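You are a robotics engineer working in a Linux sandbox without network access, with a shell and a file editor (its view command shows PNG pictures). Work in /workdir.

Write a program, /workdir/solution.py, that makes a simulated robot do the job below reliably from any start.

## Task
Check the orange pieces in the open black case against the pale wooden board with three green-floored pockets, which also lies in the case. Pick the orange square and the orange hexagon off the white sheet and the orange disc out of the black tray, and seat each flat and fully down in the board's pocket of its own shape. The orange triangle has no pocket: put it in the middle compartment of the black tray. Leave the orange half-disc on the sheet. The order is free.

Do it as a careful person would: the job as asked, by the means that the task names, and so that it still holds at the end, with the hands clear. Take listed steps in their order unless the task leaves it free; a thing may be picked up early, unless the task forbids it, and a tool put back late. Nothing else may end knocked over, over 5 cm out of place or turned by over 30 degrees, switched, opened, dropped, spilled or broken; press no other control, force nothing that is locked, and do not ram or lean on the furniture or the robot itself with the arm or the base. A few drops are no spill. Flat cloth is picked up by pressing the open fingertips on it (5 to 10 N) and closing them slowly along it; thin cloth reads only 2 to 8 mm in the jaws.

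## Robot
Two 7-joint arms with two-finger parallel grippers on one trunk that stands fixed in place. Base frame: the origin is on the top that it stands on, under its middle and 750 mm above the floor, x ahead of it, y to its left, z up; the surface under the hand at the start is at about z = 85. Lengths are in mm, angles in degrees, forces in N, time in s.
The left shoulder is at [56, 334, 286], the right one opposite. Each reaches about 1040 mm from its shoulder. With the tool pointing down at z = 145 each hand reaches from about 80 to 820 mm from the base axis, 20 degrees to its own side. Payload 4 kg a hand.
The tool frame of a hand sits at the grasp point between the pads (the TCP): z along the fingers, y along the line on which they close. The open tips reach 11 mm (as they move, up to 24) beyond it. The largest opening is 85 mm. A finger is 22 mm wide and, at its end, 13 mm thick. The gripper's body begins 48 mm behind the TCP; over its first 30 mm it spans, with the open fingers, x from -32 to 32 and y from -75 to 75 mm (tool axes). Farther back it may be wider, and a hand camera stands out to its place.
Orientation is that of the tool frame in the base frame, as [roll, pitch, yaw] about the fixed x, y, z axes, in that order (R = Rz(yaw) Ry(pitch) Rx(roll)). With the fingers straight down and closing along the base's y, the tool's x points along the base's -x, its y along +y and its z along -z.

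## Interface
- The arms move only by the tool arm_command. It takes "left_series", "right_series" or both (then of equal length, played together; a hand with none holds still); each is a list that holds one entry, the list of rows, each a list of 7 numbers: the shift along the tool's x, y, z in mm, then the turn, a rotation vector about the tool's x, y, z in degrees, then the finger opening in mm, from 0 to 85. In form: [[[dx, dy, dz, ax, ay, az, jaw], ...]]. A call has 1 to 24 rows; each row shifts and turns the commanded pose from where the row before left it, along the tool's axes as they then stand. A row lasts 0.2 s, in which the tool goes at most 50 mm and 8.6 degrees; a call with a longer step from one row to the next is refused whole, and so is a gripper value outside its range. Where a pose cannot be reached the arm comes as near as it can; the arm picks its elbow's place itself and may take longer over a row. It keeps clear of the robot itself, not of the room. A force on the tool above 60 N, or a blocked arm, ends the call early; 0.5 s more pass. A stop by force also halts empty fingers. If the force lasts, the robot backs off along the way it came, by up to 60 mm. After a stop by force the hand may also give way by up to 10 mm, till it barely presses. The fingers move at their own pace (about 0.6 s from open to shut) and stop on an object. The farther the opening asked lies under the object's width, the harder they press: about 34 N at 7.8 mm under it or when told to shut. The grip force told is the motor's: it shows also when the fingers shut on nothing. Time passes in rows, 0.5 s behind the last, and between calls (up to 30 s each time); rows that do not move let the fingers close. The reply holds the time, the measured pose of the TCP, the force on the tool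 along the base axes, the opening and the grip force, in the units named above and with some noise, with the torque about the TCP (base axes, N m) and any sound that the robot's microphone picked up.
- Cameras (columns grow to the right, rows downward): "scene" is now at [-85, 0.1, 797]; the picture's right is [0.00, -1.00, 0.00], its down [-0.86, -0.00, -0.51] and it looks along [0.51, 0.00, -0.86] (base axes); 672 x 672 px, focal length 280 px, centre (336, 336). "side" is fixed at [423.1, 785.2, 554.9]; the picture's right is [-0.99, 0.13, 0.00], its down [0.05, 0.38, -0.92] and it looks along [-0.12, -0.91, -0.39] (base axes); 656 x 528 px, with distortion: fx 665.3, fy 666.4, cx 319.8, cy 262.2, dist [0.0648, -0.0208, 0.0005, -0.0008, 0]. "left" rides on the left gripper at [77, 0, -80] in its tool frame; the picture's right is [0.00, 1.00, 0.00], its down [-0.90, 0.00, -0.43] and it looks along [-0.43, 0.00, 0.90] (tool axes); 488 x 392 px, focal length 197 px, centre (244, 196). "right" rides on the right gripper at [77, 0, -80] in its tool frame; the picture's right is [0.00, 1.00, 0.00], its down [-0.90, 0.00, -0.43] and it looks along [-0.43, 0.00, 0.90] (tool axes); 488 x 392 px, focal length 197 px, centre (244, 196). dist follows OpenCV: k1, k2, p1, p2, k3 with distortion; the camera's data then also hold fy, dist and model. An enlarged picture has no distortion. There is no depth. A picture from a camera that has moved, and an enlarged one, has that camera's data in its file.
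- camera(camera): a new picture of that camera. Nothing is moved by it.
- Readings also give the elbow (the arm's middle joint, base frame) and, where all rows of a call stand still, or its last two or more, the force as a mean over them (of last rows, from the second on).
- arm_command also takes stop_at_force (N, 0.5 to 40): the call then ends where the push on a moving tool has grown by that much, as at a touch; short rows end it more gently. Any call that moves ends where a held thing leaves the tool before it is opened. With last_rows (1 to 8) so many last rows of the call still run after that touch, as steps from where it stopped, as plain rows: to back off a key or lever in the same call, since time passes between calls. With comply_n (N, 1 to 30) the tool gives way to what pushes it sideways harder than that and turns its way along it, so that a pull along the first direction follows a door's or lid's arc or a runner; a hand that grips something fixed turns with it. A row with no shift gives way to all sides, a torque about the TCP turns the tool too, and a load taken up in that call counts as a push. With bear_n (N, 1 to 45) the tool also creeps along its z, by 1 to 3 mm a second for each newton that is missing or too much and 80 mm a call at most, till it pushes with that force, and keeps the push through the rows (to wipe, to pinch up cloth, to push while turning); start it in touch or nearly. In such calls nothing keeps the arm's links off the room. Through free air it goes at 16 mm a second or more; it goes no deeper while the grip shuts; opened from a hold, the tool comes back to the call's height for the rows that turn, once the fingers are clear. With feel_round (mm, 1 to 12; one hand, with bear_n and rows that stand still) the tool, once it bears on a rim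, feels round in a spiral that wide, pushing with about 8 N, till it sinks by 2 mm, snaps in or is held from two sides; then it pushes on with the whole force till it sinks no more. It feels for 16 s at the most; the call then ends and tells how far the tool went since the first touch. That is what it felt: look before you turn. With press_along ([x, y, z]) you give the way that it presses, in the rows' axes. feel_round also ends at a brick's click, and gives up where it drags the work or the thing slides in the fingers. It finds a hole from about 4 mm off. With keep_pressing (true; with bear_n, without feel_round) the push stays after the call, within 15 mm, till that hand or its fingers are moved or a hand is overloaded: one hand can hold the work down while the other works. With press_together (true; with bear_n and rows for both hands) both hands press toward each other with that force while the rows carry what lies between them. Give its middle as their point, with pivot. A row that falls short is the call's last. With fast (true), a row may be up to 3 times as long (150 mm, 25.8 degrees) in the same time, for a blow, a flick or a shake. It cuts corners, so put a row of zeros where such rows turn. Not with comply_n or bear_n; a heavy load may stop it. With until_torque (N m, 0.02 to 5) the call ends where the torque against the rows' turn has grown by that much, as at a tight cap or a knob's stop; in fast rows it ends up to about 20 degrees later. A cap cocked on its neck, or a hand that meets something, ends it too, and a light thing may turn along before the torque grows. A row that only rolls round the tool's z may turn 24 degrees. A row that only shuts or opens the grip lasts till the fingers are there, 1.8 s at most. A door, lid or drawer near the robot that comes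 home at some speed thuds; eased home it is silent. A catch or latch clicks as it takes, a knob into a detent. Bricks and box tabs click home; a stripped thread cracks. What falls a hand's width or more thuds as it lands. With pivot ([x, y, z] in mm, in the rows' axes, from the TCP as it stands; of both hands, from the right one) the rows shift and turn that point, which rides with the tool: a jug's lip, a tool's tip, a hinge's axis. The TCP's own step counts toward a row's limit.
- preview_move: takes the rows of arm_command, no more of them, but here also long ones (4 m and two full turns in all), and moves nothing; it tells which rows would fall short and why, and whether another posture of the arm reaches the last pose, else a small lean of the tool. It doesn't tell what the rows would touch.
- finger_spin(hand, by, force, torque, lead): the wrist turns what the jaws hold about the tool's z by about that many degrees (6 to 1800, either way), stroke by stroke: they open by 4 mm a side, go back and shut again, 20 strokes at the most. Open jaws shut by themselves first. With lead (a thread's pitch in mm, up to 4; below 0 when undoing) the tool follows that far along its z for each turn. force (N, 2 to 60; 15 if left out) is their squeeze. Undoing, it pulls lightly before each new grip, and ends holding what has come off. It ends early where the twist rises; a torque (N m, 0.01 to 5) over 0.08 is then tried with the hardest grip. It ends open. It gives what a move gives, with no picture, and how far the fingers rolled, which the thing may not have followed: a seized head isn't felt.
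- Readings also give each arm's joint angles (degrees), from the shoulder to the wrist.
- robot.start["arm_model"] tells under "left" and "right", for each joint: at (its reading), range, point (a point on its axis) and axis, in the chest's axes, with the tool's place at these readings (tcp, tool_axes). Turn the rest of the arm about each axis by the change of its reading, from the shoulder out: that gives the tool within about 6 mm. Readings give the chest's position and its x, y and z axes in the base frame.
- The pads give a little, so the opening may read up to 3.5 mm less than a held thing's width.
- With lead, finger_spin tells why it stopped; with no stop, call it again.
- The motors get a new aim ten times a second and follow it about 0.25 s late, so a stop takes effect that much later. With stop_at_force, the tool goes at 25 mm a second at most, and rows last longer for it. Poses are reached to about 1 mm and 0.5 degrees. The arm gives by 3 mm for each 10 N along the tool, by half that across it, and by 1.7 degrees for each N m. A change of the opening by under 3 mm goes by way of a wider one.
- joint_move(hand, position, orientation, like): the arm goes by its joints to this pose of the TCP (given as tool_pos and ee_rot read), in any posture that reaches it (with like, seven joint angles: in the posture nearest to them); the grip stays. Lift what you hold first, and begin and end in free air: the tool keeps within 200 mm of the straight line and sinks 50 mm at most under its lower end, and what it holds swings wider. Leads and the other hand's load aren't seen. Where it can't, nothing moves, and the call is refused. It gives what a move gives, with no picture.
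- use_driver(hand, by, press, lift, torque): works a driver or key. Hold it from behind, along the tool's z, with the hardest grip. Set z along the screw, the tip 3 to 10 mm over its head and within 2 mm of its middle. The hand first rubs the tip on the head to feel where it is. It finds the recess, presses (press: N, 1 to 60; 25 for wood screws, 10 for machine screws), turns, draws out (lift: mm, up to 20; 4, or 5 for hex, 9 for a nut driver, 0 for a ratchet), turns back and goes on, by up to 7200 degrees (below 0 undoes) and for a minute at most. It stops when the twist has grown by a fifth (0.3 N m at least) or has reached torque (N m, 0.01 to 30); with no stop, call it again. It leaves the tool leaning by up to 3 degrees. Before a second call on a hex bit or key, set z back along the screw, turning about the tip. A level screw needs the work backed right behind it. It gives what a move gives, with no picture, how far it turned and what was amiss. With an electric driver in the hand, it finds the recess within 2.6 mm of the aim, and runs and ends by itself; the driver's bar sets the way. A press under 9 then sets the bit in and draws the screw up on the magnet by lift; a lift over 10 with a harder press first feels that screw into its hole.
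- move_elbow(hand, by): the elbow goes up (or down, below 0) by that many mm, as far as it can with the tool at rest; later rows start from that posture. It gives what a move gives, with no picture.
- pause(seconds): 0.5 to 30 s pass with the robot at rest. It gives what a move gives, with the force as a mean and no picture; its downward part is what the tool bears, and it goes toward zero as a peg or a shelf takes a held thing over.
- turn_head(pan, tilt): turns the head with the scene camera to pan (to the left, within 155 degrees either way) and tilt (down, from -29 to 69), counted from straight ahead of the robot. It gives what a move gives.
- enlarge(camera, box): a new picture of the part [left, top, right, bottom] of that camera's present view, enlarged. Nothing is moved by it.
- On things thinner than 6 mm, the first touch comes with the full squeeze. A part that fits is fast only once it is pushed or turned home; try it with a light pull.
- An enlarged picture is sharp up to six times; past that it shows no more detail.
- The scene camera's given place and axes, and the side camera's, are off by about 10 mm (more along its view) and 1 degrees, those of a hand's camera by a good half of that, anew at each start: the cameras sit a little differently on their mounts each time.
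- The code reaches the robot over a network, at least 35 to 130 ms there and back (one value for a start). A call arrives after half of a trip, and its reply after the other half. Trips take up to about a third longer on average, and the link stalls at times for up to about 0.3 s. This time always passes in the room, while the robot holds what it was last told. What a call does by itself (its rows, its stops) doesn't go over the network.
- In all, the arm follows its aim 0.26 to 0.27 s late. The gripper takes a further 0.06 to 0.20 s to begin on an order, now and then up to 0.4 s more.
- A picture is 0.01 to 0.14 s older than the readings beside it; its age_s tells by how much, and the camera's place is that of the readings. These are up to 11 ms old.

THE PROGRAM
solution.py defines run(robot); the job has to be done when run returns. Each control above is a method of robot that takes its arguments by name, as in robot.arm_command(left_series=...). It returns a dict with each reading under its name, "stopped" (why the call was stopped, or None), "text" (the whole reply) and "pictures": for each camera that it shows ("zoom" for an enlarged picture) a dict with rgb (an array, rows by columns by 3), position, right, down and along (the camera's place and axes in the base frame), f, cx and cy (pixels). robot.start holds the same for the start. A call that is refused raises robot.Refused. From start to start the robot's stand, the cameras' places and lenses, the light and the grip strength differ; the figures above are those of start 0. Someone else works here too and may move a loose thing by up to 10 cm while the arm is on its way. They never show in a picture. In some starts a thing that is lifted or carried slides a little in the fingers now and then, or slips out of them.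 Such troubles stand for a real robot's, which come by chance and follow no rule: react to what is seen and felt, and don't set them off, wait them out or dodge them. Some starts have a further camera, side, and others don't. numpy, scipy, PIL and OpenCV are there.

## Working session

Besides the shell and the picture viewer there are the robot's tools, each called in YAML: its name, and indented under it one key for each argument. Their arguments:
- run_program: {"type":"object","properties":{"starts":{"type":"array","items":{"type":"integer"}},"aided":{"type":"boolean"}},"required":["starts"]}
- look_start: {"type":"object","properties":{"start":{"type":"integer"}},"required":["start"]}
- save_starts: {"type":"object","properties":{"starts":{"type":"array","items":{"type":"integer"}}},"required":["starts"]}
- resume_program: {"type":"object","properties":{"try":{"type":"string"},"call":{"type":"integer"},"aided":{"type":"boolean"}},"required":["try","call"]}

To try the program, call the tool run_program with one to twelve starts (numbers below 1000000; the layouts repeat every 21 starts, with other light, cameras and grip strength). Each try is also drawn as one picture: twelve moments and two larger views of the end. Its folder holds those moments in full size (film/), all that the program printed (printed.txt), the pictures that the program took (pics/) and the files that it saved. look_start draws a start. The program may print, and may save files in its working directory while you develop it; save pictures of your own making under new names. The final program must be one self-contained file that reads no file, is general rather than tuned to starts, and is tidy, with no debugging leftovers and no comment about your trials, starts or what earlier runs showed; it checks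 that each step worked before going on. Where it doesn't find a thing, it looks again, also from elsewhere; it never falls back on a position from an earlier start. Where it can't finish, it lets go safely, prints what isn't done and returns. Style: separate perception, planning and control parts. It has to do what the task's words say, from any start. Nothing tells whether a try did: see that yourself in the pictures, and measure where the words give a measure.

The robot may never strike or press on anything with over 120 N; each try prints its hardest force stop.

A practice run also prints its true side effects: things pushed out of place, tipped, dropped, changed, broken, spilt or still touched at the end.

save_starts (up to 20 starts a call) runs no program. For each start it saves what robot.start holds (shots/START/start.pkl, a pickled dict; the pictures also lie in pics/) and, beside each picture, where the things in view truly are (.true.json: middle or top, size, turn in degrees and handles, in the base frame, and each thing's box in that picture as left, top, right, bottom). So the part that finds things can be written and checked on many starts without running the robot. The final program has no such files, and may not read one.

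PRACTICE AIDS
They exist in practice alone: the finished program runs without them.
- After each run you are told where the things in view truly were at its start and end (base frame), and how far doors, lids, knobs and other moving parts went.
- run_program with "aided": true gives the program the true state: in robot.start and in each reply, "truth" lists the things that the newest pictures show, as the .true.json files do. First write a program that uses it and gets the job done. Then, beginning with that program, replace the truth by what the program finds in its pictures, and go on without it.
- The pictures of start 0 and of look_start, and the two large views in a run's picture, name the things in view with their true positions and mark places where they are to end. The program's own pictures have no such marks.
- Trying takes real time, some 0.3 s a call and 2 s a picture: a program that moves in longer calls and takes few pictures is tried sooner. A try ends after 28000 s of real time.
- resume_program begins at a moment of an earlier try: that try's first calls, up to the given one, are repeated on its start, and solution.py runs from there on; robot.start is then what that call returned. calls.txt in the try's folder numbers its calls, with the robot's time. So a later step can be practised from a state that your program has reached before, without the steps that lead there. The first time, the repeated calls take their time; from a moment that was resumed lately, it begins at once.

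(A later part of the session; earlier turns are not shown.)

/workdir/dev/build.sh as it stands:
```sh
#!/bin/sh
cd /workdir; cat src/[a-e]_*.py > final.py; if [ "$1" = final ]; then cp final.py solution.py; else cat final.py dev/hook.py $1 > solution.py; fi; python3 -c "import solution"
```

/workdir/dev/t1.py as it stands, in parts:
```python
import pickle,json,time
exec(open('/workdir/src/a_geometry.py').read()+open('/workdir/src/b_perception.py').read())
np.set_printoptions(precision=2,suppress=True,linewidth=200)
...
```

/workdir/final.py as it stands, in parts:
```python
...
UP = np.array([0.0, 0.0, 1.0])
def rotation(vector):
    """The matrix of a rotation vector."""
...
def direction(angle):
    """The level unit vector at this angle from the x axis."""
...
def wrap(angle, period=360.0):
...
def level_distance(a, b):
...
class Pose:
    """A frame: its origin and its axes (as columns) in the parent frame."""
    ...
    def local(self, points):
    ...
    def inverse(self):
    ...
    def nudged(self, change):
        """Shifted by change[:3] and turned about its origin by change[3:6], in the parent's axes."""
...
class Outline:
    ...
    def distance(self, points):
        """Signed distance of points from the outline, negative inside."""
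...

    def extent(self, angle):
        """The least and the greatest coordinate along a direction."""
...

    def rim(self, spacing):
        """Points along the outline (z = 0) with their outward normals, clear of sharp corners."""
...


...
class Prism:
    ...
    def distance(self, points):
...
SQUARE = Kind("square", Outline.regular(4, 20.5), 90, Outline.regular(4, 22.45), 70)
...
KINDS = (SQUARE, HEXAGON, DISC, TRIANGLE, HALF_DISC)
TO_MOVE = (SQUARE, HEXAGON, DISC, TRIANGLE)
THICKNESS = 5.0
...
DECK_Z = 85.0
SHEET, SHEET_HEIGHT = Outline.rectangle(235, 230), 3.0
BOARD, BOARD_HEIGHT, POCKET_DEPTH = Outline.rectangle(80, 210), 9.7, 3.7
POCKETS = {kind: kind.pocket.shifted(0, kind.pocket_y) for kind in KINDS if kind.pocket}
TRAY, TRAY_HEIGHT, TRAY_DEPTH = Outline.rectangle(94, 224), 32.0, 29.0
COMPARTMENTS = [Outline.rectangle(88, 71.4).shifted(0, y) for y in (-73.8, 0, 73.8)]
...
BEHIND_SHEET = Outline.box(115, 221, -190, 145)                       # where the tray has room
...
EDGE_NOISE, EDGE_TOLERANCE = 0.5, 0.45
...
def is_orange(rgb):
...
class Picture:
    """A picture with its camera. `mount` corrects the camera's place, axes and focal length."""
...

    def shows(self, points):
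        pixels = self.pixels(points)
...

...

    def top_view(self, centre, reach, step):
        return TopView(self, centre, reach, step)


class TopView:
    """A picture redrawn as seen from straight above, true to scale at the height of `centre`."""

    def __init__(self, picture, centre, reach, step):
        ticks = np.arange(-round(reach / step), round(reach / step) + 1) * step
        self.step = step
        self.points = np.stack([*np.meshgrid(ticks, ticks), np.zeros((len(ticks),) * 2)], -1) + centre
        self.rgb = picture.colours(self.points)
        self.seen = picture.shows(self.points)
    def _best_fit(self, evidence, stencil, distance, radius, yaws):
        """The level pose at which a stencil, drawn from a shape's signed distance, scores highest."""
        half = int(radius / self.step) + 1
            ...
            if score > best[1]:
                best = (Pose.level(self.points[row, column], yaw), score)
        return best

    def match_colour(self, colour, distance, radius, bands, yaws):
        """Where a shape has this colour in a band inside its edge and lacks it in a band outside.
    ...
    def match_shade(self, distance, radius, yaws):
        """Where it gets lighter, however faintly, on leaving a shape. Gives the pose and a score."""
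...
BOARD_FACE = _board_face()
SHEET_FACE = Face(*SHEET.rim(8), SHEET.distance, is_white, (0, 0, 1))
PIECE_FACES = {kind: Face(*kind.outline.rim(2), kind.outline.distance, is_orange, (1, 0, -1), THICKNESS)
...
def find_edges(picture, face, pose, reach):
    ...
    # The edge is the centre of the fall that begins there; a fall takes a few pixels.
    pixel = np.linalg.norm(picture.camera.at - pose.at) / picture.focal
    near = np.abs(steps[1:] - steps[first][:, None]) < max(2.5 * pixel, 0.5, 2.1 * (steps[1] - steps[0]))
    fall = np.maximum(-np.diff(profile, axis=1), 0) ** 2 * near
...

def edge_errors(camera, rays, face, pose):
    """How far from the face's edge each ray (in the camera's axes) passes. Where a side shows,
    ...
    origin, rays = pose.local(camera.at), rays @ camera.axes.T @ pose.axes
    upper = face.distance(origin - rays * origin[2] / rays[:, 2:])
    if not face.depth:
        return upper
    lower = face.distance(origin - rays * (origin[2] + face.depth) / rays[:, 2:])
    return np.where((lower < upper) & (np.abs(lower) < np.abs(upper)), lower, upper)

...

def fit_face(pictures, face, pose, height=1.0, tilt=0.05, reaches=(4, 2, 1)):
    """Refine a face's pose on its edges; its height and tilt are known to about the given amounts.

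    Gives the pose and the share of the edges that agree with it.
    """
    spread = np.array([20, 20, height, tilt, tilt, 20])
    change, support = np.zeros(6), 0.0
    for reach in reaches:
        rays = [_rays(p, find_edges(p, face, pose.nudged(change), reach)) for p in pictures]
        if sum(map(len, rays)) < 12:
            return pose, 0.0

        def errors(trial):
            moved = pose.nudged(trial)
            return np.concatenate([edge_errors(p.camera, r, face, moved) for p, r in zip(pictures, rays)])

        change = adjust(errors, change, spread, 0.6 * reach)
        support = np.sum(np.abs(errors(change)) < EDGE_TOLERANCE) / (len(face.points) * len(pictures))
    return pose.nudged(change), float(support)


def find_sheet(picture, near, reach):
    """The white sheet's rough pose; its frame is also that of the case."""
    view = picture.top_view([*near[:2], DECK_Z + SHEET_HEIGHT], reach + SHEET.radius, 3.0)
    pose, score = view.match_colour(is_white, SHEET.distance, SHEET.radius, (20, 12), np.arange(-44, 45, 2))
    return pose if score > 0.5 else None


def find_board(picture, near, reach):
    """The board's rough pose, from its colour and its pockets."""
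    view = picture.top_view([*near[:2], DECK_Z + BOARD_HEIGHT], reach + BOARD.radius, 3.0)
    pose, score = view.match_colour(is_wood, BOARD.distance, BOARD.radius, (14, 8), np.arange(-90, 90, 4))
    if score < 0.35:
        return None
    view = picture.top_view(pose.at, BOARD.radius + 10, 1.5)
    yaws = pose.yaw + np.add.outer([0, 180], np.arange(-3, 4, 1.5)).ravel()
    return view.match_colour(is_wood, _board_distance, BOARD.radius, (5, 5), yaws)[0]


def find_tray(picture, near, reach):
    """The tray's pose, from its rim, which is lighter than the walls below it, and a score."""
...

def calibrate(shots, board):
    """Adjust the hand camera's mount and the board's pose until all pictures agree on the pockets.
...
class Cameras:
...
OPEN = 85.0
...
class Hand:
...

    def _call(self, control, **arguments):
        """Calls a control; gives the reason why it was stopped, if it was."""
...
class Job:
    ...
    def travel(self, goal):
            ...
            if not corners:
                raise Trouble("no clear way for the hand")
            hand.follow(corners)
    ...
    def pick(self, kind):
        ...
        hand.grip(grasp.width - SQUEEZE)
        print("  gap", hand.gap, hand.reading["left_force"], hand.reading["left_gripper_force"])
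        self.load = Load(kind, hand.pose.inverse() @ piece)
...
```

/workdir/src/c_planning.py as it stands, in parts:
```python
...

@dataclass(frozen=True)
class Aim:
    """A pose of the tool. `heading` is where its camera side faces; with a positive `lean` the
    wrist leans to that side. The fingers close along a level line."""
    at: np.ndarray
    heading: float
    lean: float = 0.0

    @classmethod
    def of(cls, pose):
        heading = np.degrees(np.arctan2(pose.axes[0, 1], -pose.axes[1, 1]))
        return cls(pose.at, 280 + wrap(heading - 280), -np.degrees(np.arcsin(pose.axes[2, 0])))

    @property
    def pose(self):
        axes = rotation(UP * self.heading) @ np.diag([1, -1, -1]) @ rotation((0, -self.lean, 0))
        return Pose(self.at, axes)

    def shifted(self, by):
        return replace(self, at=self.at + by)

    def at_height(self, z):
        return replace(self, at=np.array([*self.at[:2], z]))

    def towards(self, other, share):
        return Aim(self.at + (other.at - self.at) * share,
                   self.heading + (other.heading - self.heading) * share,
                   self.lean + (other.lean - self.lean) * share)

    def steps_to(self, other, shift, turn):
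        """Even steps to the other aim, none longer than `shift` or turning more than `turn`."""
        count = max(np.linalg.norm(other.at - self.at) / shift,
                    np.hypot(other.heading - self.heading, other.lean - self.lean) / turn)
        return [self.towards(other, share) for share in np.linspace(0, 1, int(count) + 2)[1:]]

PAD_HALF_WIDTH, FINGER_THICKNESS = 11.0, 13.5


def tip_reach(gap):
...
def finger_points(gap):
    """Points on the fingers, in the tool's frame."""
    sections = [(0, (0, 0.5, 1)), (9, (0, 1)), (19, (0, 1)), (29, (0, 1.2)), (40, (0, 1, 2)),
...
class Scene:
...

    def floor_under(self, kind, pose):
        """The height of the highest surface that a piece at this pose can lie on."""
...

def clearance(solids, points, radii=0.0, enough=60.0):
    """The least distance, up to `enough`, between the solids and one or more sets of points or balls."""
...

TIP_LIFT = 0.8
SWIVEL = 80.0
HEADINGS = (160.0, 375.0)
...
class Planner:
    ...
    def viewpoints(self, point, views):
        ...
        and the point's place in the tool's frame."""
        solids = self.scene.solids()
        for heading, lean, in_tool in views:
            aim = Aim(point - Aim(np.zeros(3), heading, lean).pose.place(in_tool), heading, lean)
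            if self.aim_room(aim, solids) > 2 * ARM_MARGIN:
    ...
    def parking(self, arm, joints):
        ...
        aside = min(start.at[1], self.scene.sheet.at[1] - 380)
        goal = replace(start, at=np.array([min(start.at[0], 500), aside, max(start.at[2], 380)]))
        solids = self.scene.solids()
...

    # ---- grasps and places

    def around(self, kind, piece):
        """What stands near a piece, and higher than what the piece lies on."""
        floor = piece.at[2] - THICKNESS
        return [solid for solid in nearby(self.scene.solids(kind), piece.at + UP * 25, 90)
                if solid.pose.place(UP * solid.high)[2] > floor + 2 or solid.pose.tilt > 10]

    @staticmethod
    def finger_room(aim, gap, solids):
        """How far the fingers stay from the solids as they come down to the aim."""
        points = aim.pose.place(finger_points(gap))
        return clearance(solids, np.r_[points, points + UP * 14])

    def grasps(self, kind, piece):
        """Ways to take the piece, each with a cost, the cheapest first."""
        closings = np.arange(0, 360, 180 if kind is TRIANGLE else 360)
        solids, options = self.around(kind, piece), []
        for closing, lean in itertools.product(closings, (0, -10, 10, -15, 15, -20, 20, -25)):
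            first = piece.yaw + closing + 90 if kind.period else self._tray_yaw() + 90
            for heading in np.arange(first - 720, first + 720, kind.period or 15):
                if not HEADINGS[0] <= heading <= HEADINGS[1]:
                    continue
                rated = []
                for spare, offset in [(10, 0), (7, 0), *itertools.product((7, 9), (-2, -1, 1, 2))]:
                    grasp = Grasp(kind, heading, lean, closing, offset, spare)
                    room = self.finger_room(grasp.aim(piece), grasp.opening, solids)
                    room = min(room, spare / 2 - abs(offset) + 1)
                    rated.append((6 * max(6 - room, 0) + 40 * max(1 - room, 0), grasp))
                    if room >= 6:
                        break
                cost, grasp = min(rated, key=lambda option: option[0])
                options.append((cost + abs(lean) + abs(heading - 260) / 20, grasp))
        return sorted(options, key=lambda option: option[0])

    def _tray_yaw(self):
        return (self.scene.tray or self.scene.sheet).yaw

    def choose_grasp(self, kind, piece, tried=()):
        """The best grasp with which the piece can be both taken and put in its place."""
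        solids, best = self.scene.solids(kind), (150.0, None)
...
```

View /workdir/m1.png

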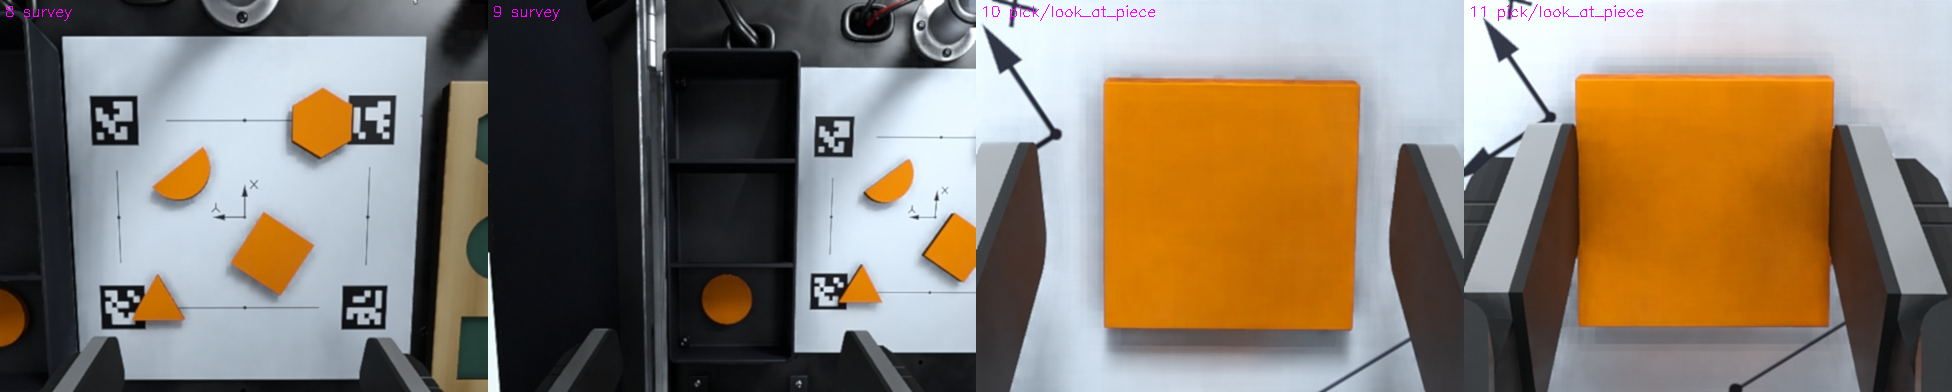

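View /workdir/runs/007_start0/film.png

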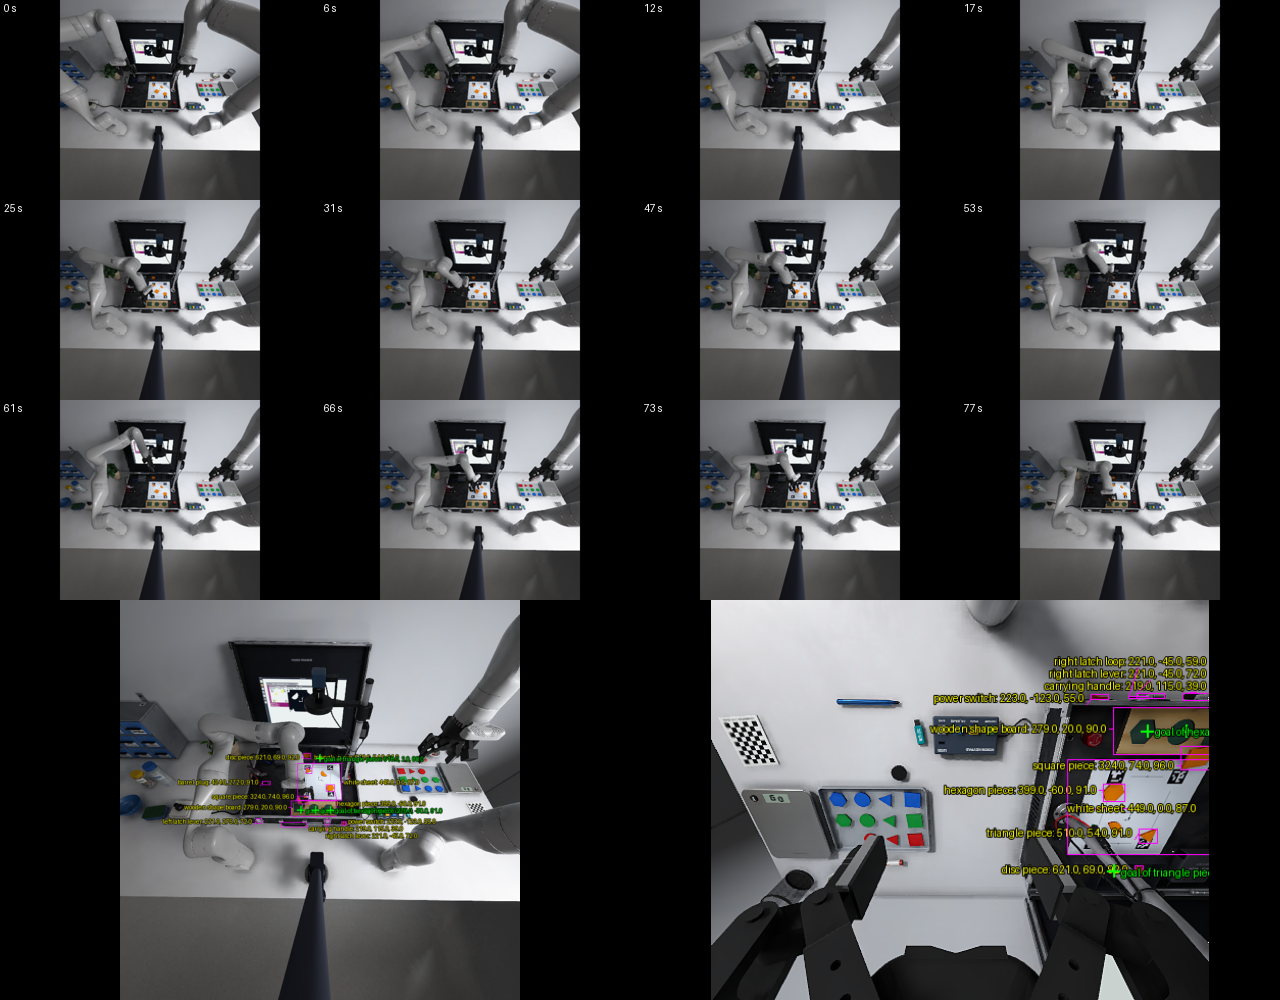

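```bash
cd /workdir && python3 - <<'EOF'
p='src/a_geometry.py'; s=open(p).read()
a=s.index('    def extent(self, angle)'); b=s.index('    def rim(self')
s=s[:a]+'''    def ring(self, z=0.0):
        """The corners as points at this height."""
        return np.c_[self.corners, np.full(len(self.corners), z)]

'''+s[b:]
open(p,'w').write(s)

p='src/b_perception.py'; s=open(p).read()
s=s.replace('''    def top_view(self, centre, reach, step):
        return TopView(self, centre, reach, step)


class TopView:
    """A picture redrawn as seen from straight above, true to scale at the height of `centre`."""

    def __init__(self, picture, centre, reach, step):
        ticks = np.arange(-round(reach / step), round(reach / step) + 1) * step
        self.step = step
        self.points = np.stack([*np.meshgrid(ticks, ticks), np.zeros((len(ticks),) * 2)], -1) + centre
''','''
class PlanView:
    """A picture redrawn true to scale on the xy plane of a frame, out to `reach` from its origin."""

    def __init__(self, picture, plane, reach, step):
        ticks = np.arange(-round(reach / step), round(reach / step) + 1) * step
        self.plane, self.step = plane, step
        self.points = plane.place(np.dstack([*np.meshgrid(ticks, ticks), np.zeros((len(ticks),) * 2)]))
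''')
s=s.replace('"""The level pose at which a stencil','"""The pose in the plane at which a stencil')
s=s.replace('best = (Pose.level(self.points[row, column], yaw), score)','best = (Pose(self.points[row, column], self.plane.axes @ rotation(UP * yaw)), score)')
a=s.index('def fit_face('); b=s.index('def calibrate(')
s=s[:a]+'''def fit_face(pictures, face, pose, height=1.0, tilt=0.05, reaches=(4, 2, 1)):
    """Refine a face's pose on its edges; its height and tilt are known to about the given amounts.

    Gives the pose and, as its support, the share of the edges that agree with it.
    """
    spread = np.array([20, 20, height, tilt, tilt, 20, 0.3])
    pixel = [p.pixel_size(pose.at) for p in pictures]
    change, support = np.zeros(7), 0.0
    for reach in reaches:
        rays = [_rays(p, find_edges(p, face, pose.nudged(change), reach)) for p in pictures]
        if sum(map(len, rays)) < 12:
            return pose, 0.0

        def errors(trial):
            """The last value allows for blur, which moves all edges in or out by part of a pixel."""
            moved = pose.nudged(trial)
            return np.concatenate([edge_errors(p.camera, r, face, moved, trial[6] * size)
                                   for p, r, size in zip(pictures, rays, pixel)])

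        change = adjust(errors, change, spread, 0.6 * reach)
        support = np.sum(np.abs(errors(change)) < EDGE_TOLERANCE) / (len(face.points) * len(pictures))
    return pose.nudged(change), float(support)


def find_sheet(picture, near, reach):
    """The white sheet's rough pose, or None. Its frame is also that of the case."""
    view = PlanView(picture, Pose([*near[:2], DECK_Z + SHEET_HEIGHT]), reach + SHEET.radius, 3.0)
    pose, score = view.match_colour(is_white, SHEET.distance, SHEET.radius, (20, 12), np.arange(-44, 45, 2))
    return pose if score > 0.5 else None


def find_board(picture, near, reach):
    """The board's rough pose, from its colour and its pockets, or None."""
    view = PlanView(picture, Pose([*near[:2], DECK_Z + BOARD_HEIGHT]), reach + BOARD.radius, 3.0)
    pose, score = view.match_colour(is_wood, BOARD.distance, BOARD.radius, (14, 8), np.arange(-90, 90, 4))
    if score < 0.35:
        return None
    yaws = np.add.outer([0, 180], np.arange(-3, 4, 1.5)).ravel()
    view = PlanView(picture, pose, BOARD.radius + 10, 1.5)
    return view.match_colour(is_wood, _board_distance, BOARD.radius, (5, 5), yaws)[0]


def find_tray(picture, near, reach):
    """The tray's pose, from its rim, which is lighter than the walls below it, or None."""
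    view = PlanView(picture, near, reach + TRAY.radius, 1.2)
    pose, _ = view.match_shade(_compartment_distance, TRAY.radius, np.arange(-15, 16))
    view = PlanView(picture, pose, TRAY.radius, 0.7)
    pose, score = view.match_shade(_compartment_distance, TRAY.radius, np.arange(-2, 3) / 3)
    return pose if score > 0.45 and picture.shows(pose.place(TRAY.ring())).all() else None


def orange_patches(picture, near, reach):
    """The orange patches of a piece's size on the level of `near`: their middles and half widths."""
    view = PlanView(picture, Pose(near), reach, 1.5)
    _, _, stats, middles = cv2.connectedComponentsWithStats(is_orange(view.rgb).astype(np.uint8))
    return [(view.points[round(row), round(column)], max(width, height) * view.step / 2)
            for (_, _, width, height, area), (column, row) in zip(stats[1:], middles[1:])
            if 120 < area * view.step ** 2 < 6000]


def _match_piece(picture, kind, plane, reach):
    view = PlanView(picture, plane, reach, 0.8)
    return view.match_colour(is_orange, kind.outline.distance, kind.outline.radius, (6, 3),
                             np.arange(0, kind.period or 1, 6))


def fit_piece(pictures, kind, pose):
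    """A piece's pose from all the pictures that show it well: the pose, its support, their number."""
    face = PIECE_FACES[kind]
    good = [p for p in pictures if p.shows(pose.at) and fit_face([p], face, pose, 2, 3)[1] > 0.55]
    if not good:
        return pose, 0.0, 0
    return *fit_face(good, face, pose, 5, 8 if len(good) > 1 else 3, (4, 3, 2, 1)), len(good)


def find_pieces(pictures, near, reach):
    """The pieces that lie about level, as {kind: pose}, and the patches that none of them explains."""
    found, patches = {}, []
    for picture in pictures[::-1]:
        for middle, size in orange_patches(picture, near, reach):
            patches.append(middle)
            known = [kind for kind, (pose, support, _) in found.items() if support > 0.8]
            if size < 28 and any(level_distance(middle, found[kind][0].at) < 8 for kind in known):
                continue
            for kind in set(KINDS) - set(known):
                pose, score = _match_piece(picture, kind, Pose(middle), size + 12)
                fit = fit_piece(pictures, kind, pose) if score > 0.55 else (pose, 0, 0)
                if fit[1] > found.get(kind, (None, 0.6))[1]:
                    found[kind] = fit
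    pieces = {kind: pose for kind, (pose, support, _) in found.items()
              if not any(level_distance(pose.at, other.at) < 14 and abs(pose.at[2] - other.at[2]) < 3.5
                         and rival > support for other, rival, _ in found.values())}
    return pieces, [middle for middle in patches
                    if all(level_distance(middle, pose.at) > 14 for pose in pieces.values())]


def find_leaning_piece(pictures, kind, near):
    """A piece at any tilt, from two or more pictures of the patch at `near`, or None."""
    crossings, sums = np.zeros((3, 3)), np.zeros(3)
    for picture in pictures:
        patches = orange_patches(picture, near, 60)
        if patches:
            line = min((middle for middle, _ in patches), key=lambda m: level_distance(m, near)) - picture.camera.at
            across = np.eye(3) - np.outer(line, line) / (line @ line)
            crossings, sums = crossings + across, sums + across @ picture.camera.at
    middle = np.linalg.solve(crossings + 1e-4 * np.eye(3), sums + 1e-4 * near)
    planes = [Pose(middle, rotation(direction(axis) * tilt))
              for tilt in (12, 25, 40, 55, 70) for axis in range(0, 360, 30)]
    matches = [[_match_piece(picture, kind, plane, 34) for picture in pictures] for plane in planes]
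    matches.sort(key=lambda pair: -sum(score for _, score in pair))
    fits = [fit_face(pictures, PIECE_FACES[kind], max(pair, key=lambda match: match[1])[0], 8, 15, (5, 4, 3, 2, 1))
            for pair in matches[:8]]
    pose, support = max(fits, key=lambda fit: fit[1])
    return pose if support > 0.5 else None


'''+s[b:]
s=s.replace('''def edge_errors(camera, rays, face, pose):''','''def edge_errors(camera, rays, face, pose, bias=0.0):''')
s=s.replace('''    upper = face.distance(origin - rays * origin[2] / rays[:, 2:])
''','''    upper = face.distance(origin - rays * origin[2] / rays[:, 2:]) - bias
''').replace('''(origin[2] + face.depth) / rays[:, 2:])
''','''(origin[2] + face.depth) / rays[:, 2:]) - bias
''')
s=s.replace('''    pixel = np.linalg.norm(picture.camera.at - pose.at) / picture.focal
    near = np.abs(steps[1:] - steps[first][:, None]) < max(2.5 * pixel, 0.5, 2.1 * (steps[1] - steps[0]))''','''    width = max(2.5 * picture.pixel_size(pose.at), 0.5, 2.1 * (steps[1] - steps[0]))
    near = np.abs(steps[1:] - steps[first][:, None]) < width''')
s=s.replace('''    def shows(self, points):''','''    def pixel_size(self, point):
        return float(np.linalg.norm(point - self.camera.at) / self.focal)

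    def shows(self, points):''')
open(p,'w').write(s)

p='src/c_planning.py'; s=open(p).read()
a=s.index('    def floor_under('); b=s.index('def clearance(')
s=s[:a]+'''    def surface(self, points, margin=0.0):
        """The height of the deck, the sheet, the board's top or the tray's floor under each point."""
        heights = np.full(np.shape(points)[:-1], self.sheet.at[2] - SHEET_HEIGHT)
        for pose, outline, depth in (self.sheet, SHEET, 0), (self.tray, TRAY, TRAY_DEPTH), (self.board, BOARD, 0):
            if pose:
                heights = np.where(outline.distance(pose.local(points)) < margin, pose.at[2] - depth, heights)
        return heights

    def overhang(self, kind, pose):
        """How far a piece reaches beyond the pocket or compartment that it belongs in."""
        frame, outline = (self.board, POCKETS[kind]) if kind.pocket else (self.tray, COMPARTMENTS[1])
        return float(outline.distance(frame.local(pose.place(kind.outline.ring()))).max())

    def in_place(self, kind):
        """Whether a piece was last seen where it belongs, and right down."""
        pose = self.pieces.get(kind)
        if pose is None:
            return False
        if not kind.pocket:
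            return self.overhang(kind, pose) < 1.5 and pose.at[2] < self.tray.at[2] - 8
        height = pose.at[2] - THICKNESS - (self.board.at[2] - POCKET_DEPTH)
        return self.overhang(kind, pose) < 0.7 and pose.tilt < 3 and height < 1.3

    def goal(self, kind):
        if kind.pocket:
            return Spot(self.board @ Pose((0, kind.pocket_y, 0)), kind.period)
        return Spot(self.tray @ Pose(-UP * TRAY_DEPTH))


@dataclass
class Spot:
    """Where a piece is to be brought down. With a period, its turn has to match the pose's."""
    pose: Pose
    period: float = 0.0


'''+s[b:]
a=s.index('@dataclass\nclass Grasp'); b=s.index('TIP_LIFT = 0.8')
s=s[:a]+'''@dataclass
class Grasp:
    """A way to take a piece. The fingers come down `offset` beside its middle, with `spare` room."""
    kind: Kind
    piece: Pose
    heading: float
    lean: float
    offset: float = 0.0
    spare: float = 10.0

    def __post_init__(self):
        corners = self.piece.place(self.kind.outline.ring())
        along = (corners - self.piece.at) @ direction(self.heading - 90)
        self.width, self.middle = float(np.ptp(along)), (along.max() + along.min()) / 2
        self.opening = self.width + self.spare
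        sides = along < along.min() + 1.5, along > along.max() - 1.5
        self.top = min(corners[side, 2].mean() for side in sides)

    def moved_to(self, piece):
        turn = wrap(piece.yaw - self.piece.yaw, self.kind.period) if self.kind.period else 0.0
        return replace(self, piece=piece, heading=self.heading + turn)

    def aim(self, level):
        """The tool's aim at which the shut fingertips reach down to this level."""
        lean = np.radians(self.lean)
        # Leaning pads hold with their low corner, so the piece's middle goes near that corner.
        inset = min(PAD_HALF_WIDTH, 1.5 / max(abs(np.tan(lean)), 1e-6))
        hold = np.sign(lean) * (PAD_HALF_WIDTH - inset) * np.cos(lean) - tip_reach(self.width) * np.sin(lean)
        at = self.piece.at + direction(self.heading - 90) * (self.middle + self.offset) - direction(self.heading) * hold
        return Aim(np.array([*at[:2], level + tip_depth(self.width, self.lean)]), self.heading, self.lean)


'''+s[b:]
a=s.index('        goal = replace(start, at=np.array([min(start.at[0], 500)'); b=s.index('        solids = self.scene.solids()\n\n        def crowding')
s=s[:a]+'''        at = np.array([min(start.at[0], 500), aside, max(start.at[2], 380)])
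        before, after = (np.arctan2(*(point - arm.points[0])[1::-1]) for point in (start.at, at))
        goal = Aim(at, start.heading + np.degrees(after - before), start.lean)
'''+s[b:]
a=s.index('    # ---- grasps and places')
s=s[:a]+'''    # ---- grasps and places

    def _standing_above(self, level, point, without):
        """The solids near a point that reach higher than the level."""
        return [solid for solid in nearby(self.scene.solids(without), point + UP * 25, 90)
                if solid.pose.place(solid.outline.ring(solid.high))[:, 2].max() > level + 0.5]

    @staticmethod
    def _finger_room(aim, gap, solids):
        """How far the fingers stay from the solids as they come down to the aim."""
        points = aim.pose.place(finger_points(gap))
        return clearance(solids, np.r_[points, points + UP * 14], enough=10.0)

    def _crowding(self, aim, above, solids):
        """A cost that grows as the arm comes near things or its limits, at an aim and above it."""
        joints = self.posture(aim)
        if joints is None:
            return np.inf
        room = self.arm_room([joints, self.arm.solve(joints, above.pose)], solids)
        if room < ARM_MARGIN / 2:
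            return np.inf
        return max(30 - room, 0) / 2 + 4 * max(ARM_MARGIN - room, 0) + max(20 - self.arm.leeway(joints), 0)

    def floor(self, grasp):
        """The level to which the fingertips can come down beside the piece, but not below it."""
        level = grasp.top - THICKNESS
        tips = np.array([finger_points(gap)[:TIP_COUNT] for gap in (grasp.width, grasp.opening)])
        tips = grasp.aim(level).pose.place(tips.reshape(-1, 3))
        return level + max(0.0, float(np.max(self.scene.surface(tips, 1.5) - tips[:, 2])))

    def _headings(self, kind, piece):
        """The headings at which the fingers close on two opposite sides or corners of a piece."""
        if piece.tilt > 18:
            first, turn = np.degrees(np.arctan2(piece.axes[1, 2], piece.axes[0, 2])), 180
        elif kind.period:
            first, turn = piece.yaw + 90, np.gcd(kind.period, 180)
        else:
            first, turn = self.scene.tray.yaw, 15
        return [h for h in np.arange(first - 720, first + 720, turn) if HEADINGS[0] <= h <= HEADINGS[1]]

    def _grasps(self, kind, piece):
        """Ways to take a piece, each with a cost for how little room and hold the fingers have."""
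        options, standing = [], {}
        for heading, lean in itertools.product(self._headings(kind, piece), LEANS):
            rated = []
            for spare, offset in [(10, 0), (7, 0), *itertools.product((7, 10), (-2, 2)), (6, -1), (6, 1)]:
                grasp = Grasp(kind, piece, heading, lean, offset, spare)
                floor = self.floor(grasp)
                if round(floor) not in standing:
                    standing[round(floor)] = self._standing_above(round(floor) + 1, piece.at, kind)
                room = self._finger_room(grasp.aim(floor), grasp.opening, standing[round(floor)])
                room, hold = min(room, spare / 2 - abs(offset) + 1), grasp.top - floor
                rated.append((6 * max(6 - room, 0) + 60 * max(0.5 - room, 0)
                              + (12 + abs(lean) / 2) * max(4.5 - hold, 0) + 200 * max(0.6 - hold, 0), grasp))
                if room >= 6 or room < -8:
                    break
            cost, grasp = min(rated, key=lambda option: option[0])
            slant = abs(piece.axes[:, 2] @ direction(heading - 90))
            options.append((cost + 100 * slant + abs(lean) + abs(heading - 260) / 20, grasp))
        return sorted(options, key=lambda option: option[0])

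    def choose_grasp(self, kind, failed):
        """The best grasp, preferably one with which the piece can go straight to its place."""
        piece, solids, best = self.scene.pieces[kind], self.scene.solids(kind), (300.0, None)
        for cost, grasp in self._grasps(kind, piece):
            if cost >= best[0]:
                break
            aim = grasp.aim(self.floor(grasp) + TIP_LIFT)
            cost += sum(25 if abs(grasp.lean - earlier.lean) < 1 else 10 for earlier in failed
                        if abs(grasp.heading - earlier.heading) < 10)
            cost += self._crowding(aim, self.hover(aim, grasp.opening, room=10), solids)
            if cost < best[0]:
                load = Load(kind, aim.pose.inverse() @ piece)
                cost += min(self.placement(load, self.scene.goal(kind), aim.heading, grasp.width)[0], 90)
                best = min(best, (cost, grasp), key=lambda option: option[0])
        if best[1] is None:
            raise Trouble(f"no room to take the {kind.name}")
        return best[1]

    @staticmethod
    def place_aim(load, spot, heading):
        """The aim near this heading that brings the load down on the spot, as level as can be."""
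        normal = load.pose.axes[:, 2]
        lean = float(np.clip(np.degrees(np.arctan2(-normal[0], -normal[2])), -28, 28))
        if spot.period:
            held = Aim(np.zeros(3), heading, lean).pose @ load.pose
            heading += wrap(spot.pose.yaw - held.yaw, spot.period)
        tool = Aim(np.zeros(3), heading, lean).pose
        middle = tool.place(load.pose.place(-UP * THICKNESS))
        return Aim(spot.pose.at - [*middle[:2], tool.place(load.points())[:, 2].min()], heading, lean)

    def placement(self, load, spot, heading, gap):
        """The best aim for bringing the load down on the spot, coming with this heading, and its cost."""
        solids, best = self.scene.solids(load.kind), (np.inf, None)
        standing = self._standing_above(spot.pose.at[2] + 1.5, spot.pose.at, load.kind)
        for option in np.arange(spot.pose.yaw - 360, 720, spot.period or 30):
            aim = self.place_aim(load, spot, option)
            if HEADINGS[0] <= aim.heading <= HEADINGS[1]:
                room = self._finger_room(aim, gap + RELEASE, standing)
                cost = 4 * max(8 - room, 0) + 40 * max(1 - room, 0) + abs(aim.heading - heading) / 15
                if cost < best[0]:
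                    cost += self._crowding(aim, self.hover(aim, gap, load, 10, load.kind), solids)
                    best = min(best, (cost, aim), key=lambda option: option[0])
        return best

    def free_spots(self, kind):
        """Spots on the sheet or the bare deck beside it for setting a piece down, the roomiest first."""
        points = self.scene.sheet.place([(x, y, 0) for x in (-80, -40, 0, 40) for y in (-40, 0, 40, 80, 165)])
        points[:, 2] = self.scene.surface(points)
        rooms = [clearance(self._standing_above(point[2] + 3, point, kind), point[None]) for point in points]
        return [Spot(Pose(points[i])) for i in np.argsort(rooms)[::-1] if rooms[i] > 35]
'''
s=s.replace('TIP_LIFT = 0.8\n','TIP_LIFT, RELEASE = 0.8, 8.0\nLEANS = (0, -10, 10, -15, 15, -20, 20, -25)\n')
s=s.replace('PAD_HALF_WIDTH, FINGER_THICKNESS = 11.0, 13.5\n','PAD_HALF_WIDTH, FINGER_THICKNESS = 11.0, 13.5\nTIP_COUNT = 30\n')
s=s.replace('''"""Points on the fingers, in the tool's frame."""''','''"""Points on the fingers, in the tool's frame; the first TIP_COUNT lie on their ends."""''')
open(p,'w').write(s)
p='src/d_control.py'; s=open(p).read()
s=s.replace('''    def _call(self''','''    @property
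    def holding(self):
        return self.gap > self.jaw + 3

    def _call(self''')
open(p,'w').write(s)
EOF
cat > src/e_job.py <<'EOF'


# ==================================================================================================
# The job
# ==================================================================================================

# A view: the tool's heading and lean, and where in the tool's frame the thing looked at lies.
CALIBRATION_VIEWS = [(180, 0, (15, -50, 85)), (195, 16, (25, 0, 100)), (235, -12, (30, -45, 95)),
                     (270, 0, (35, -45, 100)), (270, -20, (35, 45, 105)), (300, -14, (30, -35, 90)),
                     (335, 0, (25, 35, 90))]
SURVEY_VIEWS = [(heading, lean, (25, 0, 130)) for lean in (-20, -10, 0)
                for heading in (270, 240, 300, 210, 330, 180)]
CLOSE_VIEWS = [(heading, lean, (25, aside, 85)) for lean in (-20, 0, -30, 15) for aside in (-40, 40)
               for heading in (270, 225, 315, 180, 350)]
SQUEEZE = 8.0
ROUNDS, TRIES_PER_PIECE = 24, 7


class Job:
    """Looks, plans and moves until every piece is seen in its place."""

    def __init__(self, robot):
        self.robot = robot
        self.hand = Hand(robot, "left")
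        self.arm = Arm(robot.start, "left")
        self.cameras = Cameras(robot, self.hand.pose)
        self.scene = self.planner = self.load = None
        self.tried = {kind: [] for kind in TO_MOVE}

    # ---- moving

    def swing_elbow_out(self):
        change = self.planner.elbow_change(self.hand.joints)
        if change:
            self.hand.raise_elbow(change)

    def travel(self, goal):
        hand = self.hand
        for stop in self.planner.route(hand.joints, goal, hand.gap, self.load):
            self.swing_elbow_out()
            room, corners, _ = self.planner.leg(hand.joints, stop, hand.gap, self.load)
            if not corners:
                raise Trouble("no clear way for the hand")
            hand.follow(corners)

    def rise(self, room):
        """Draws the hand straight up until fingers and load are this far from everything."""
        above = self.planner.hover(self.hand.aim, self.hand.gap, self.load, room)
        if above.at[2] > self.hand.pose.at[2] + 1:
            self.hand.follow([above], 8.0)

    # ---- looking

    def picture(self, pose, outline, margin):
        return self.cameras.hand_picture(self.hand.pose, pose.place(outline.frame(margin)))

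    def pictures_of(self, pose, outline, margin, views, count):
        """Pictures of a place from viewpoints well apart, each taken when it is asked for."""
        taken = []
        for aim in self.planner.viewpoints(pose.at, views):
            eye = (aim.pose @ self.cameras.in_tool).at
            if len(taken) < count and all(np.linalg.norm(eye - earlier) > 70 for earlier in taken):
                self.travel(aim)
                taken.append(eye)
                yield self.picture(pose, outline, margin)

    def find_case(self):
        for pan, tilt in (None, None), (0, 55), (30, 55), (-30, 55), (0, 35), (60, 50), (-60, 50):
            if pan is not None:
                self.robot.turn_head(pan=pan, tilt=tilt)
            picture = self.cameras.scene()
            ahead = picture.camera.at + picture.camera.axes[:, 2] * (DECK_Z - picture.camera.at[2]) / picture.camera.axes[2, 2]
            board = find_board(picture, ahead, 400)
            sheet = board and find_sheet(picture, board.at, 250)
            if sheet:
                return Scene(sheet, board)
        raise Trouble("the case with its board and sheet was not found")

    def update_sheet(self, picture):
        rough = find_sheet(picture, self.scene.sheet.at, 40)
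        if rough:
            sheet, support = fit_face([picture], SHEET_FACE, rough, 0.02, 0.01, (7, 4, 2))
            self.scene.sheet = sheet if support > 0.3 else self.scene.sheet
            note("sheet", sheet.at, sheet.yaw, support)

    def update_board(self, pictures):
        """Measures the board's pose, searching for it if it has been moved; gives whether it was seen."""
        board, support = fit_face(pictures, BOARD_FACE, self.scene.board, 0.02)
        if support < 0.3:
            rough = find_board(pictures[-1], self.scene.board.at, 130)
            if rough:
                rough.at[2] = self.scene.board.at[2]
                board, support = fit_face(pictures[-1:], BOARD_FACE, rough, 0.02)
        note("board", board.at, board.yaw, support)
        if support >= 0.3:
            self.scene.board = board
        return support >= 0.3

    def calibrate_camera(self):
        for _ in range(3):
            shots = []
            for aim in self.planner.viewpoints(self.scene.board.at, CALIBRATION_VIEWS):
                self.travel(aim)
                shots.append(self.cameras.hand_shot(self.hand.pose, self.scene.board.place(BOARD.frame(15))))
            mount, board, supports = calibrate(shots, self.scene.board)
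            note("cal", mount, board.at, board.yaw, np.array(supports))
            if sum(support > 0.6 for support in supports) >= max(3, len(shots) - 1):
                self.cameras.mount, self.scene.board = mount, board
                return
            self.scene.board = find_board(self.cameras.scene(), self.scene.sheet.at, 300) or self.scene.board
        raise Trouble("the hand camera's pictures of the board do not agree")

    def get_ready(self):
        self.scene = self.find_case()
        self.planner = Planner(self.arm, self.scene)
        for posture in self.planner.unfolding(self.hand.joints):
            self.hand.take_posture(self.arm, posture)
        self.update_sheet(self.picture(self.scene.sheet, SHEET, 50))
        right = Hand(self.robot, "right")
        right.follow(self.planner.parking(Arm(self.robot.start, "right"), right.joints), 15.0)
        self.calibrate_camera()

    def survey(self):
        """Finds the board, the tray and the pieces anew."""
        scene = self.scene
        self.hand.grip(OPEN)
        pictures = list(self.pictures_of(scene.board, BOARD, 25, SURVEY_VIEWS, 2))
        if not self.update_board(pictures):
            scene.board = find_board(self.cameras.scene(), scene.sheet.at, 300) or scene.board
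            raise Trouble("the board is not where it was")
        pictures += self.pictures_of(scene.sheet, SHEET, 25, SURVEY_VIEWS, 1)
        self.update_sheet(pictures[-1])
        behind = scene.tray or scene.sheet @ Pose([*BEHIND_SHEET.corners.mean(axis=0), TRAY_HEIGHT - SHEET_HEIGHT])
        for picture in self.pictures_of(behind, TRAY, 45, SURVEY_VIEWS, 3):
            pictures.append(picture)
            tray = find_tray(picture, behind, 60)
            if tray:
                scene.tray = tray
                note("tray", tray.at, tray.yaw)
                break
        else:
            raise Trouble("the tray was not found")
        scene.pieces, patches = find_pieces(pictures, scene.sheet.place(UP * THICKNESS), 290)
        self.look_for_missing(patches)
        for kind, pose in scene.pieces.items():
            note(" ", kind.name, pose.at, pose.yaw, pose.tilt, kind in TO_MOVE and scene.in_place(kind))

    def missing(self):
        return [kind for kind in TO_MOVE if kind not in self.scene.pieces]

    def look_for_missing(self, patches):
        """Looks closely at unexplained orange patches, then over the rest of the case."""
        scene = self.scene
        self.inspect(patches)
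        for x, y in (-100, 220), (100, 200), (-100, -90), (100, -80), (-250, 40):
            if self.missing():
                area = scene.sheet @ Pose((x, y, THICKNESS))
                for picture in self.pictures_of(area, SHEET, 60, SURVEY_VIEWS, 1):
                    self.inspect([middle for middle, _ in orange_patches(picture, area.at, 200)])

    def inspect(self, patches):
        scene, seen = self.scene, []
        for middle in patches:
            known = seen + [pose.at for pose in scene.pieces.values()]
            if self.missing() and all(level_distance(middle, other) > 18 for other in known):
                seen.append(middle)
                pictures = list(self.pictures_of(Pose(middle), SQUARE.outline, 25, CLOSE_VIEWS, 3))
                level = find_pieces(pictures, middle, 50)[0]
                for kind in self.missing():
                    pose = level.get(kind) or (len(pictures) > 1 and find_leaning_piece(pictures, kind, middle))
                    if pose:
                        scene.pieces[kind] = pose
                        break

    def look_at(self, kind, pose, height, tilt):
        """A close look at a piece that should be at about this pose."""
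        picture = self.picture(pose, kind.outline, 14)
        pose, support = fit_face([picture], PIECE_FACES[kind], pose, height, tilt, (5, 3, 2, 1))
        note("   look", kind.name, pose.at, pose.yaw, pose.tilt, support)
        if support < 0.55:
            raise Trouble(f"the {kind.name} is not where it was expected")
        return pose

    def look_at_load(self):
        load, tool = self.load, self.hand.pose
        if not self.hand.holding:
            raise Trouble(f"the {load.kind.name} is not in the hand")
        load.pose = tool.inverse() @ self.look_at(load.kind, tool @ load.pose, 1.0, 5.0)

    # ---- taking and putting

    def pick(self, kind):
        hand, planner = self.hand, self.planner
        grasp = planner.choose_grasp(kind, self.tried[kind])
        self.tried[kind].append(grasp)
        note("GRASP", kind.name, grasp.heading, grasp.lean, grasp.offset, grasp.spare)
        self.travel(planner.hover(grasp.aim(planner.floor(grasp)), grasp.opening, room=10))
        self.swing_elbow_out()
        hand.grip(grasp.opening)
        grasp = grasp.moved_to(self.look_at(kind, grasp.piece, 0.2, 0.5))
        floor = planner.floor(grasp)
        hand.settle(grasp.aim(floor + 4), 0.8)
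        if hand.touch_down(8):
            note("   floor", floor, hand.pose.at[2] - tip_depth(hand.gap, hand.aim.lean), hand.miss(grasp.aim(floor)))
            floor = hand.pose.at[2] - tip_depth(hand.gap, hand.aim.lean)
        if grasp.top - floor < 0.5:
            raise Trouble(f"the fingers did not get down beside the {kind.name}")
        level = floor + min(TIP_LIFT, (grasp.top - floor) / 5)
        hand.shift(UP * (grasp.aim(level).at[2] - hand.pose.at[2]))
        hand.grip(grasp.width - SQUEEZE)
        note("   gap", hand.gap, grasp.width, hand.reading["left_force"], hand.miss(grasp.aim(level)))
        if not hand.holding or hand.gap > grasp.width + 3:
            raise Trouble(f"the fingers did not get hold of the {kind.name}")
        held = hand.pose.inverse() @ self.scene.pieces.pop(kind)
        held = hand.pose.inverse() @ grasp.piece
        held.at[1] = -grasp.middle
        self.load = Load(kind, held)
        self.rise(10)
        self.look_at_load()

    def bring_over(self, spot):
        """Carries the load to just above a spot; gives the aim for setting it down, or None."""
        hand, planner = self.hand, self.planner
        _, aim = planner.placement(self.load, spot, hand.aim.heading, hand.gap)
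        if aim:
            self.travel(planner.hover(aim, hand.gap, self.load, 7))
            self.swing_elbow_out()
            self.look_at_load()
        return aim

    def let_go(self):
        """Opens the fingers a little and draws the hand up; gives where the load was."""
        kind, pose = self.load.kind, self.hand.pose @ self.load.pose
        self.hand.grip(self.hand.gap + RELEASE)
        self.load, self.scene.pieces[kind] = None, pose
        self.rise(12)
        return pose

    def put(self):
        """Lowers the load into its pocket or compartment, and lets go once it is seen to be over it."""
        hand, scene, kind = self.hand, self.scene, self.load.kind
        planned = None
        for _ in range(6):
            aim = planned and self.planner.place_aim(self.load, scene.goal(kind), planned.heading)
            if not aim or np.linalg.norm(aim.at - planned.at) > 8 or abs(aim.lean - planned.lean) > 3:
                planned = self.bring_over(scene.goal(kind))
                if not planned:
                    break
                if kind.pocket and not self.update_board([self.picture(scene.board, BOARD, 0)]):
                    raise Trouble("the board is not where it was")
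                continue
            if kind.pocket and (aim.pose @ self.load.pose).tilt > 9:
                break
            hand.settle(aim.shifted(UP * 3), 0.5 if kind.pocket else 1.5)
            touched = hand.touch_down(12)
            self.look_at_load()
            pose = hand.pose @ self.load.pose
            note("   down", touched, hand.miss(aim), scene.overhang(kind, pose))
            if touched and scene.overhang(kind, pose) < -0.25 and hand.miss(aim)[2] > -7:
                self.let_go()
                pose = pose.nudged([0, 0, -2.5 if kind.pocket else 0, 0, 0, 0])
                scene.pieces[kind] = self.look_at(kind, pose, 1.5, 3.0)
                if not scene.in_place(kind):
                    raise Trouble(f"the {kind.name} did not settle in its place")
                return
            self.rise(7)
        raise Trouble(f"the {kind.name} cannot be put in its place as it is held")

    def set_down(self):
        """Lays the load on a free spot or, failing that, on whatever is under it."""
        try:
            self.rise(7)
            for spot in self.planner.free_spots(self.load.kind):
                _, aim = self.planner.placement(self.load, spot, self.hand.aim.heading, self.hand.gap)
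                if aim:
                    self.travel(self.planner.hover(aim, self.hand.gap, self.load, 7))
                    break
        except Trouble as trouble:
            print(f"While setting down: {trouble}.")
        if self.hand.holding:
            self.hand.touch_down(120)
        self.let_go()

    def recover(self):
        """Leaves the hand empty and clear of everything."""
        try:
            if self.load and self.hand.holding:
                self.set_down()
            elif self.hand.holding:
                self.hand.grip(self.hand.gap + RELEASE)
            self.load = None
            self.rise(15)
        except Trouble as trouble:
            print(f"While getting clear: {trouble}.")

    # ---- the whole

    def sort_pieces(self):
        """Works in rounds, each from a new survey. Gives the pieces not in place at the last one."""
        undone = list(TO_MOVE)
        for _ in range(ROUNDS):
            try:
                self.survey()
                undone = [kind for kind in TO_MOVE if not self.scene.in_place(kind)]
                feasible = [kind for kind in undone
                            if kind in self.scene.pieces and len(self.tried[kind]) < TRIES_PER_PIECE]
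                if not feasible:
                    break
                for kind in sorted(feasible, key=lambda kind: len(self.tried[kind]) // 2):
                    self.pick(kind)
                    self.put()
            except Trouble as trouble:
                print(f"Looking again: {trouble}.")
                self.recover()
        return undone


def note(*items):
    with np.printoptions(precision=1, suppress=True, linewidth=200):
        print(*(round(item, 2) if isinstance(item, float) else item for item in items))


def run(robot):
    job = Job(robot)
    try:
        job.get_ready()
    except Trouble as trouble:
        print(f"Not done: no piece was moved, as {trouble}.")
        return
    undone = job.sort_pieces()
    if undone:
        print("Not done:", ", ".join(kind.name for kind in undone), "not in place.")
    else:
        print("Done: all four pieces are in place.")
EOF
dev/build.sh; cat > dev/t5.py <<'EOF'
import sys; sys.path.insert(0,'/workdir')
from final import *
import pickle,time
np.set_printoptions(precision=2,suppress=True,linewidth=200)
o=pickle.load(open('runs/007_start0/out.pkl','rb')); m=np.array([-0.58,2.22,5.67,-0.22,0.38,-0.36,-0.06])
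P=[Picture(p,m) for p in o['pics']]
t0=time.time(); f,pa=find_pieces([P[i] for i in (5,7,8,9)],np.array([450,0,93.]),290); print(time.time()-t0,pa)
for k,p in f.items(): print(k.name,p.at,p.yaw,p.tilt)
for i,pose in ((10,Pose.level([432,24.4,93],57)),(11,Pose.level([432.6,23.5,105],57))):
    q,s=fit_face([P[i]],PIECE_FACES[SQUARE],pose,0.01,.01); e=edge_errors(P[i].camera,np.c_[(lambda x:np.c_[(x-P[i].centre)/P[i].focal,np.ones(len(x))])(find_edges(P[i],PIECE_FACES[SQUARE],q,1))],PIECE_FACES[SQUARE],q); print(q.at,e.reshape(4,-1).mean(1))
    q,s=fit_face([P[i]],PIECE_FACES[SQUARE],pose,3,5); print(q.at,q.tilt)
EOF
python3 dev/t5.py
```

```text
1.3350188732147217 []
half-disc [488.54 -24.59  91.69] 125.87743341913735 3.1757107653398755
square [431.88  24.17  91.64] 56.96224495550043 2.727537165459166
triangle [510.37  58.96  91.46] 90.00327791521555 0.9052782148619987
disc [621.93  67.97  92.6 ] 0.5250386325375449 0.3981027603197029
hexagon [400.56 -60.47  92.57] -0.13936753150526307 1.2933091082441108
[431.9   24.43  93.  ] [ 0.01 -0.1   0.01 -0.1 ]
[431.96  24.52  93.  ] 1.119987497470076
[432.56  23.42 105.  ] [-0.16 -0.08 -0.17 -0.08]
[432.64  23.61 104.19] 0.8756500866221167
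```

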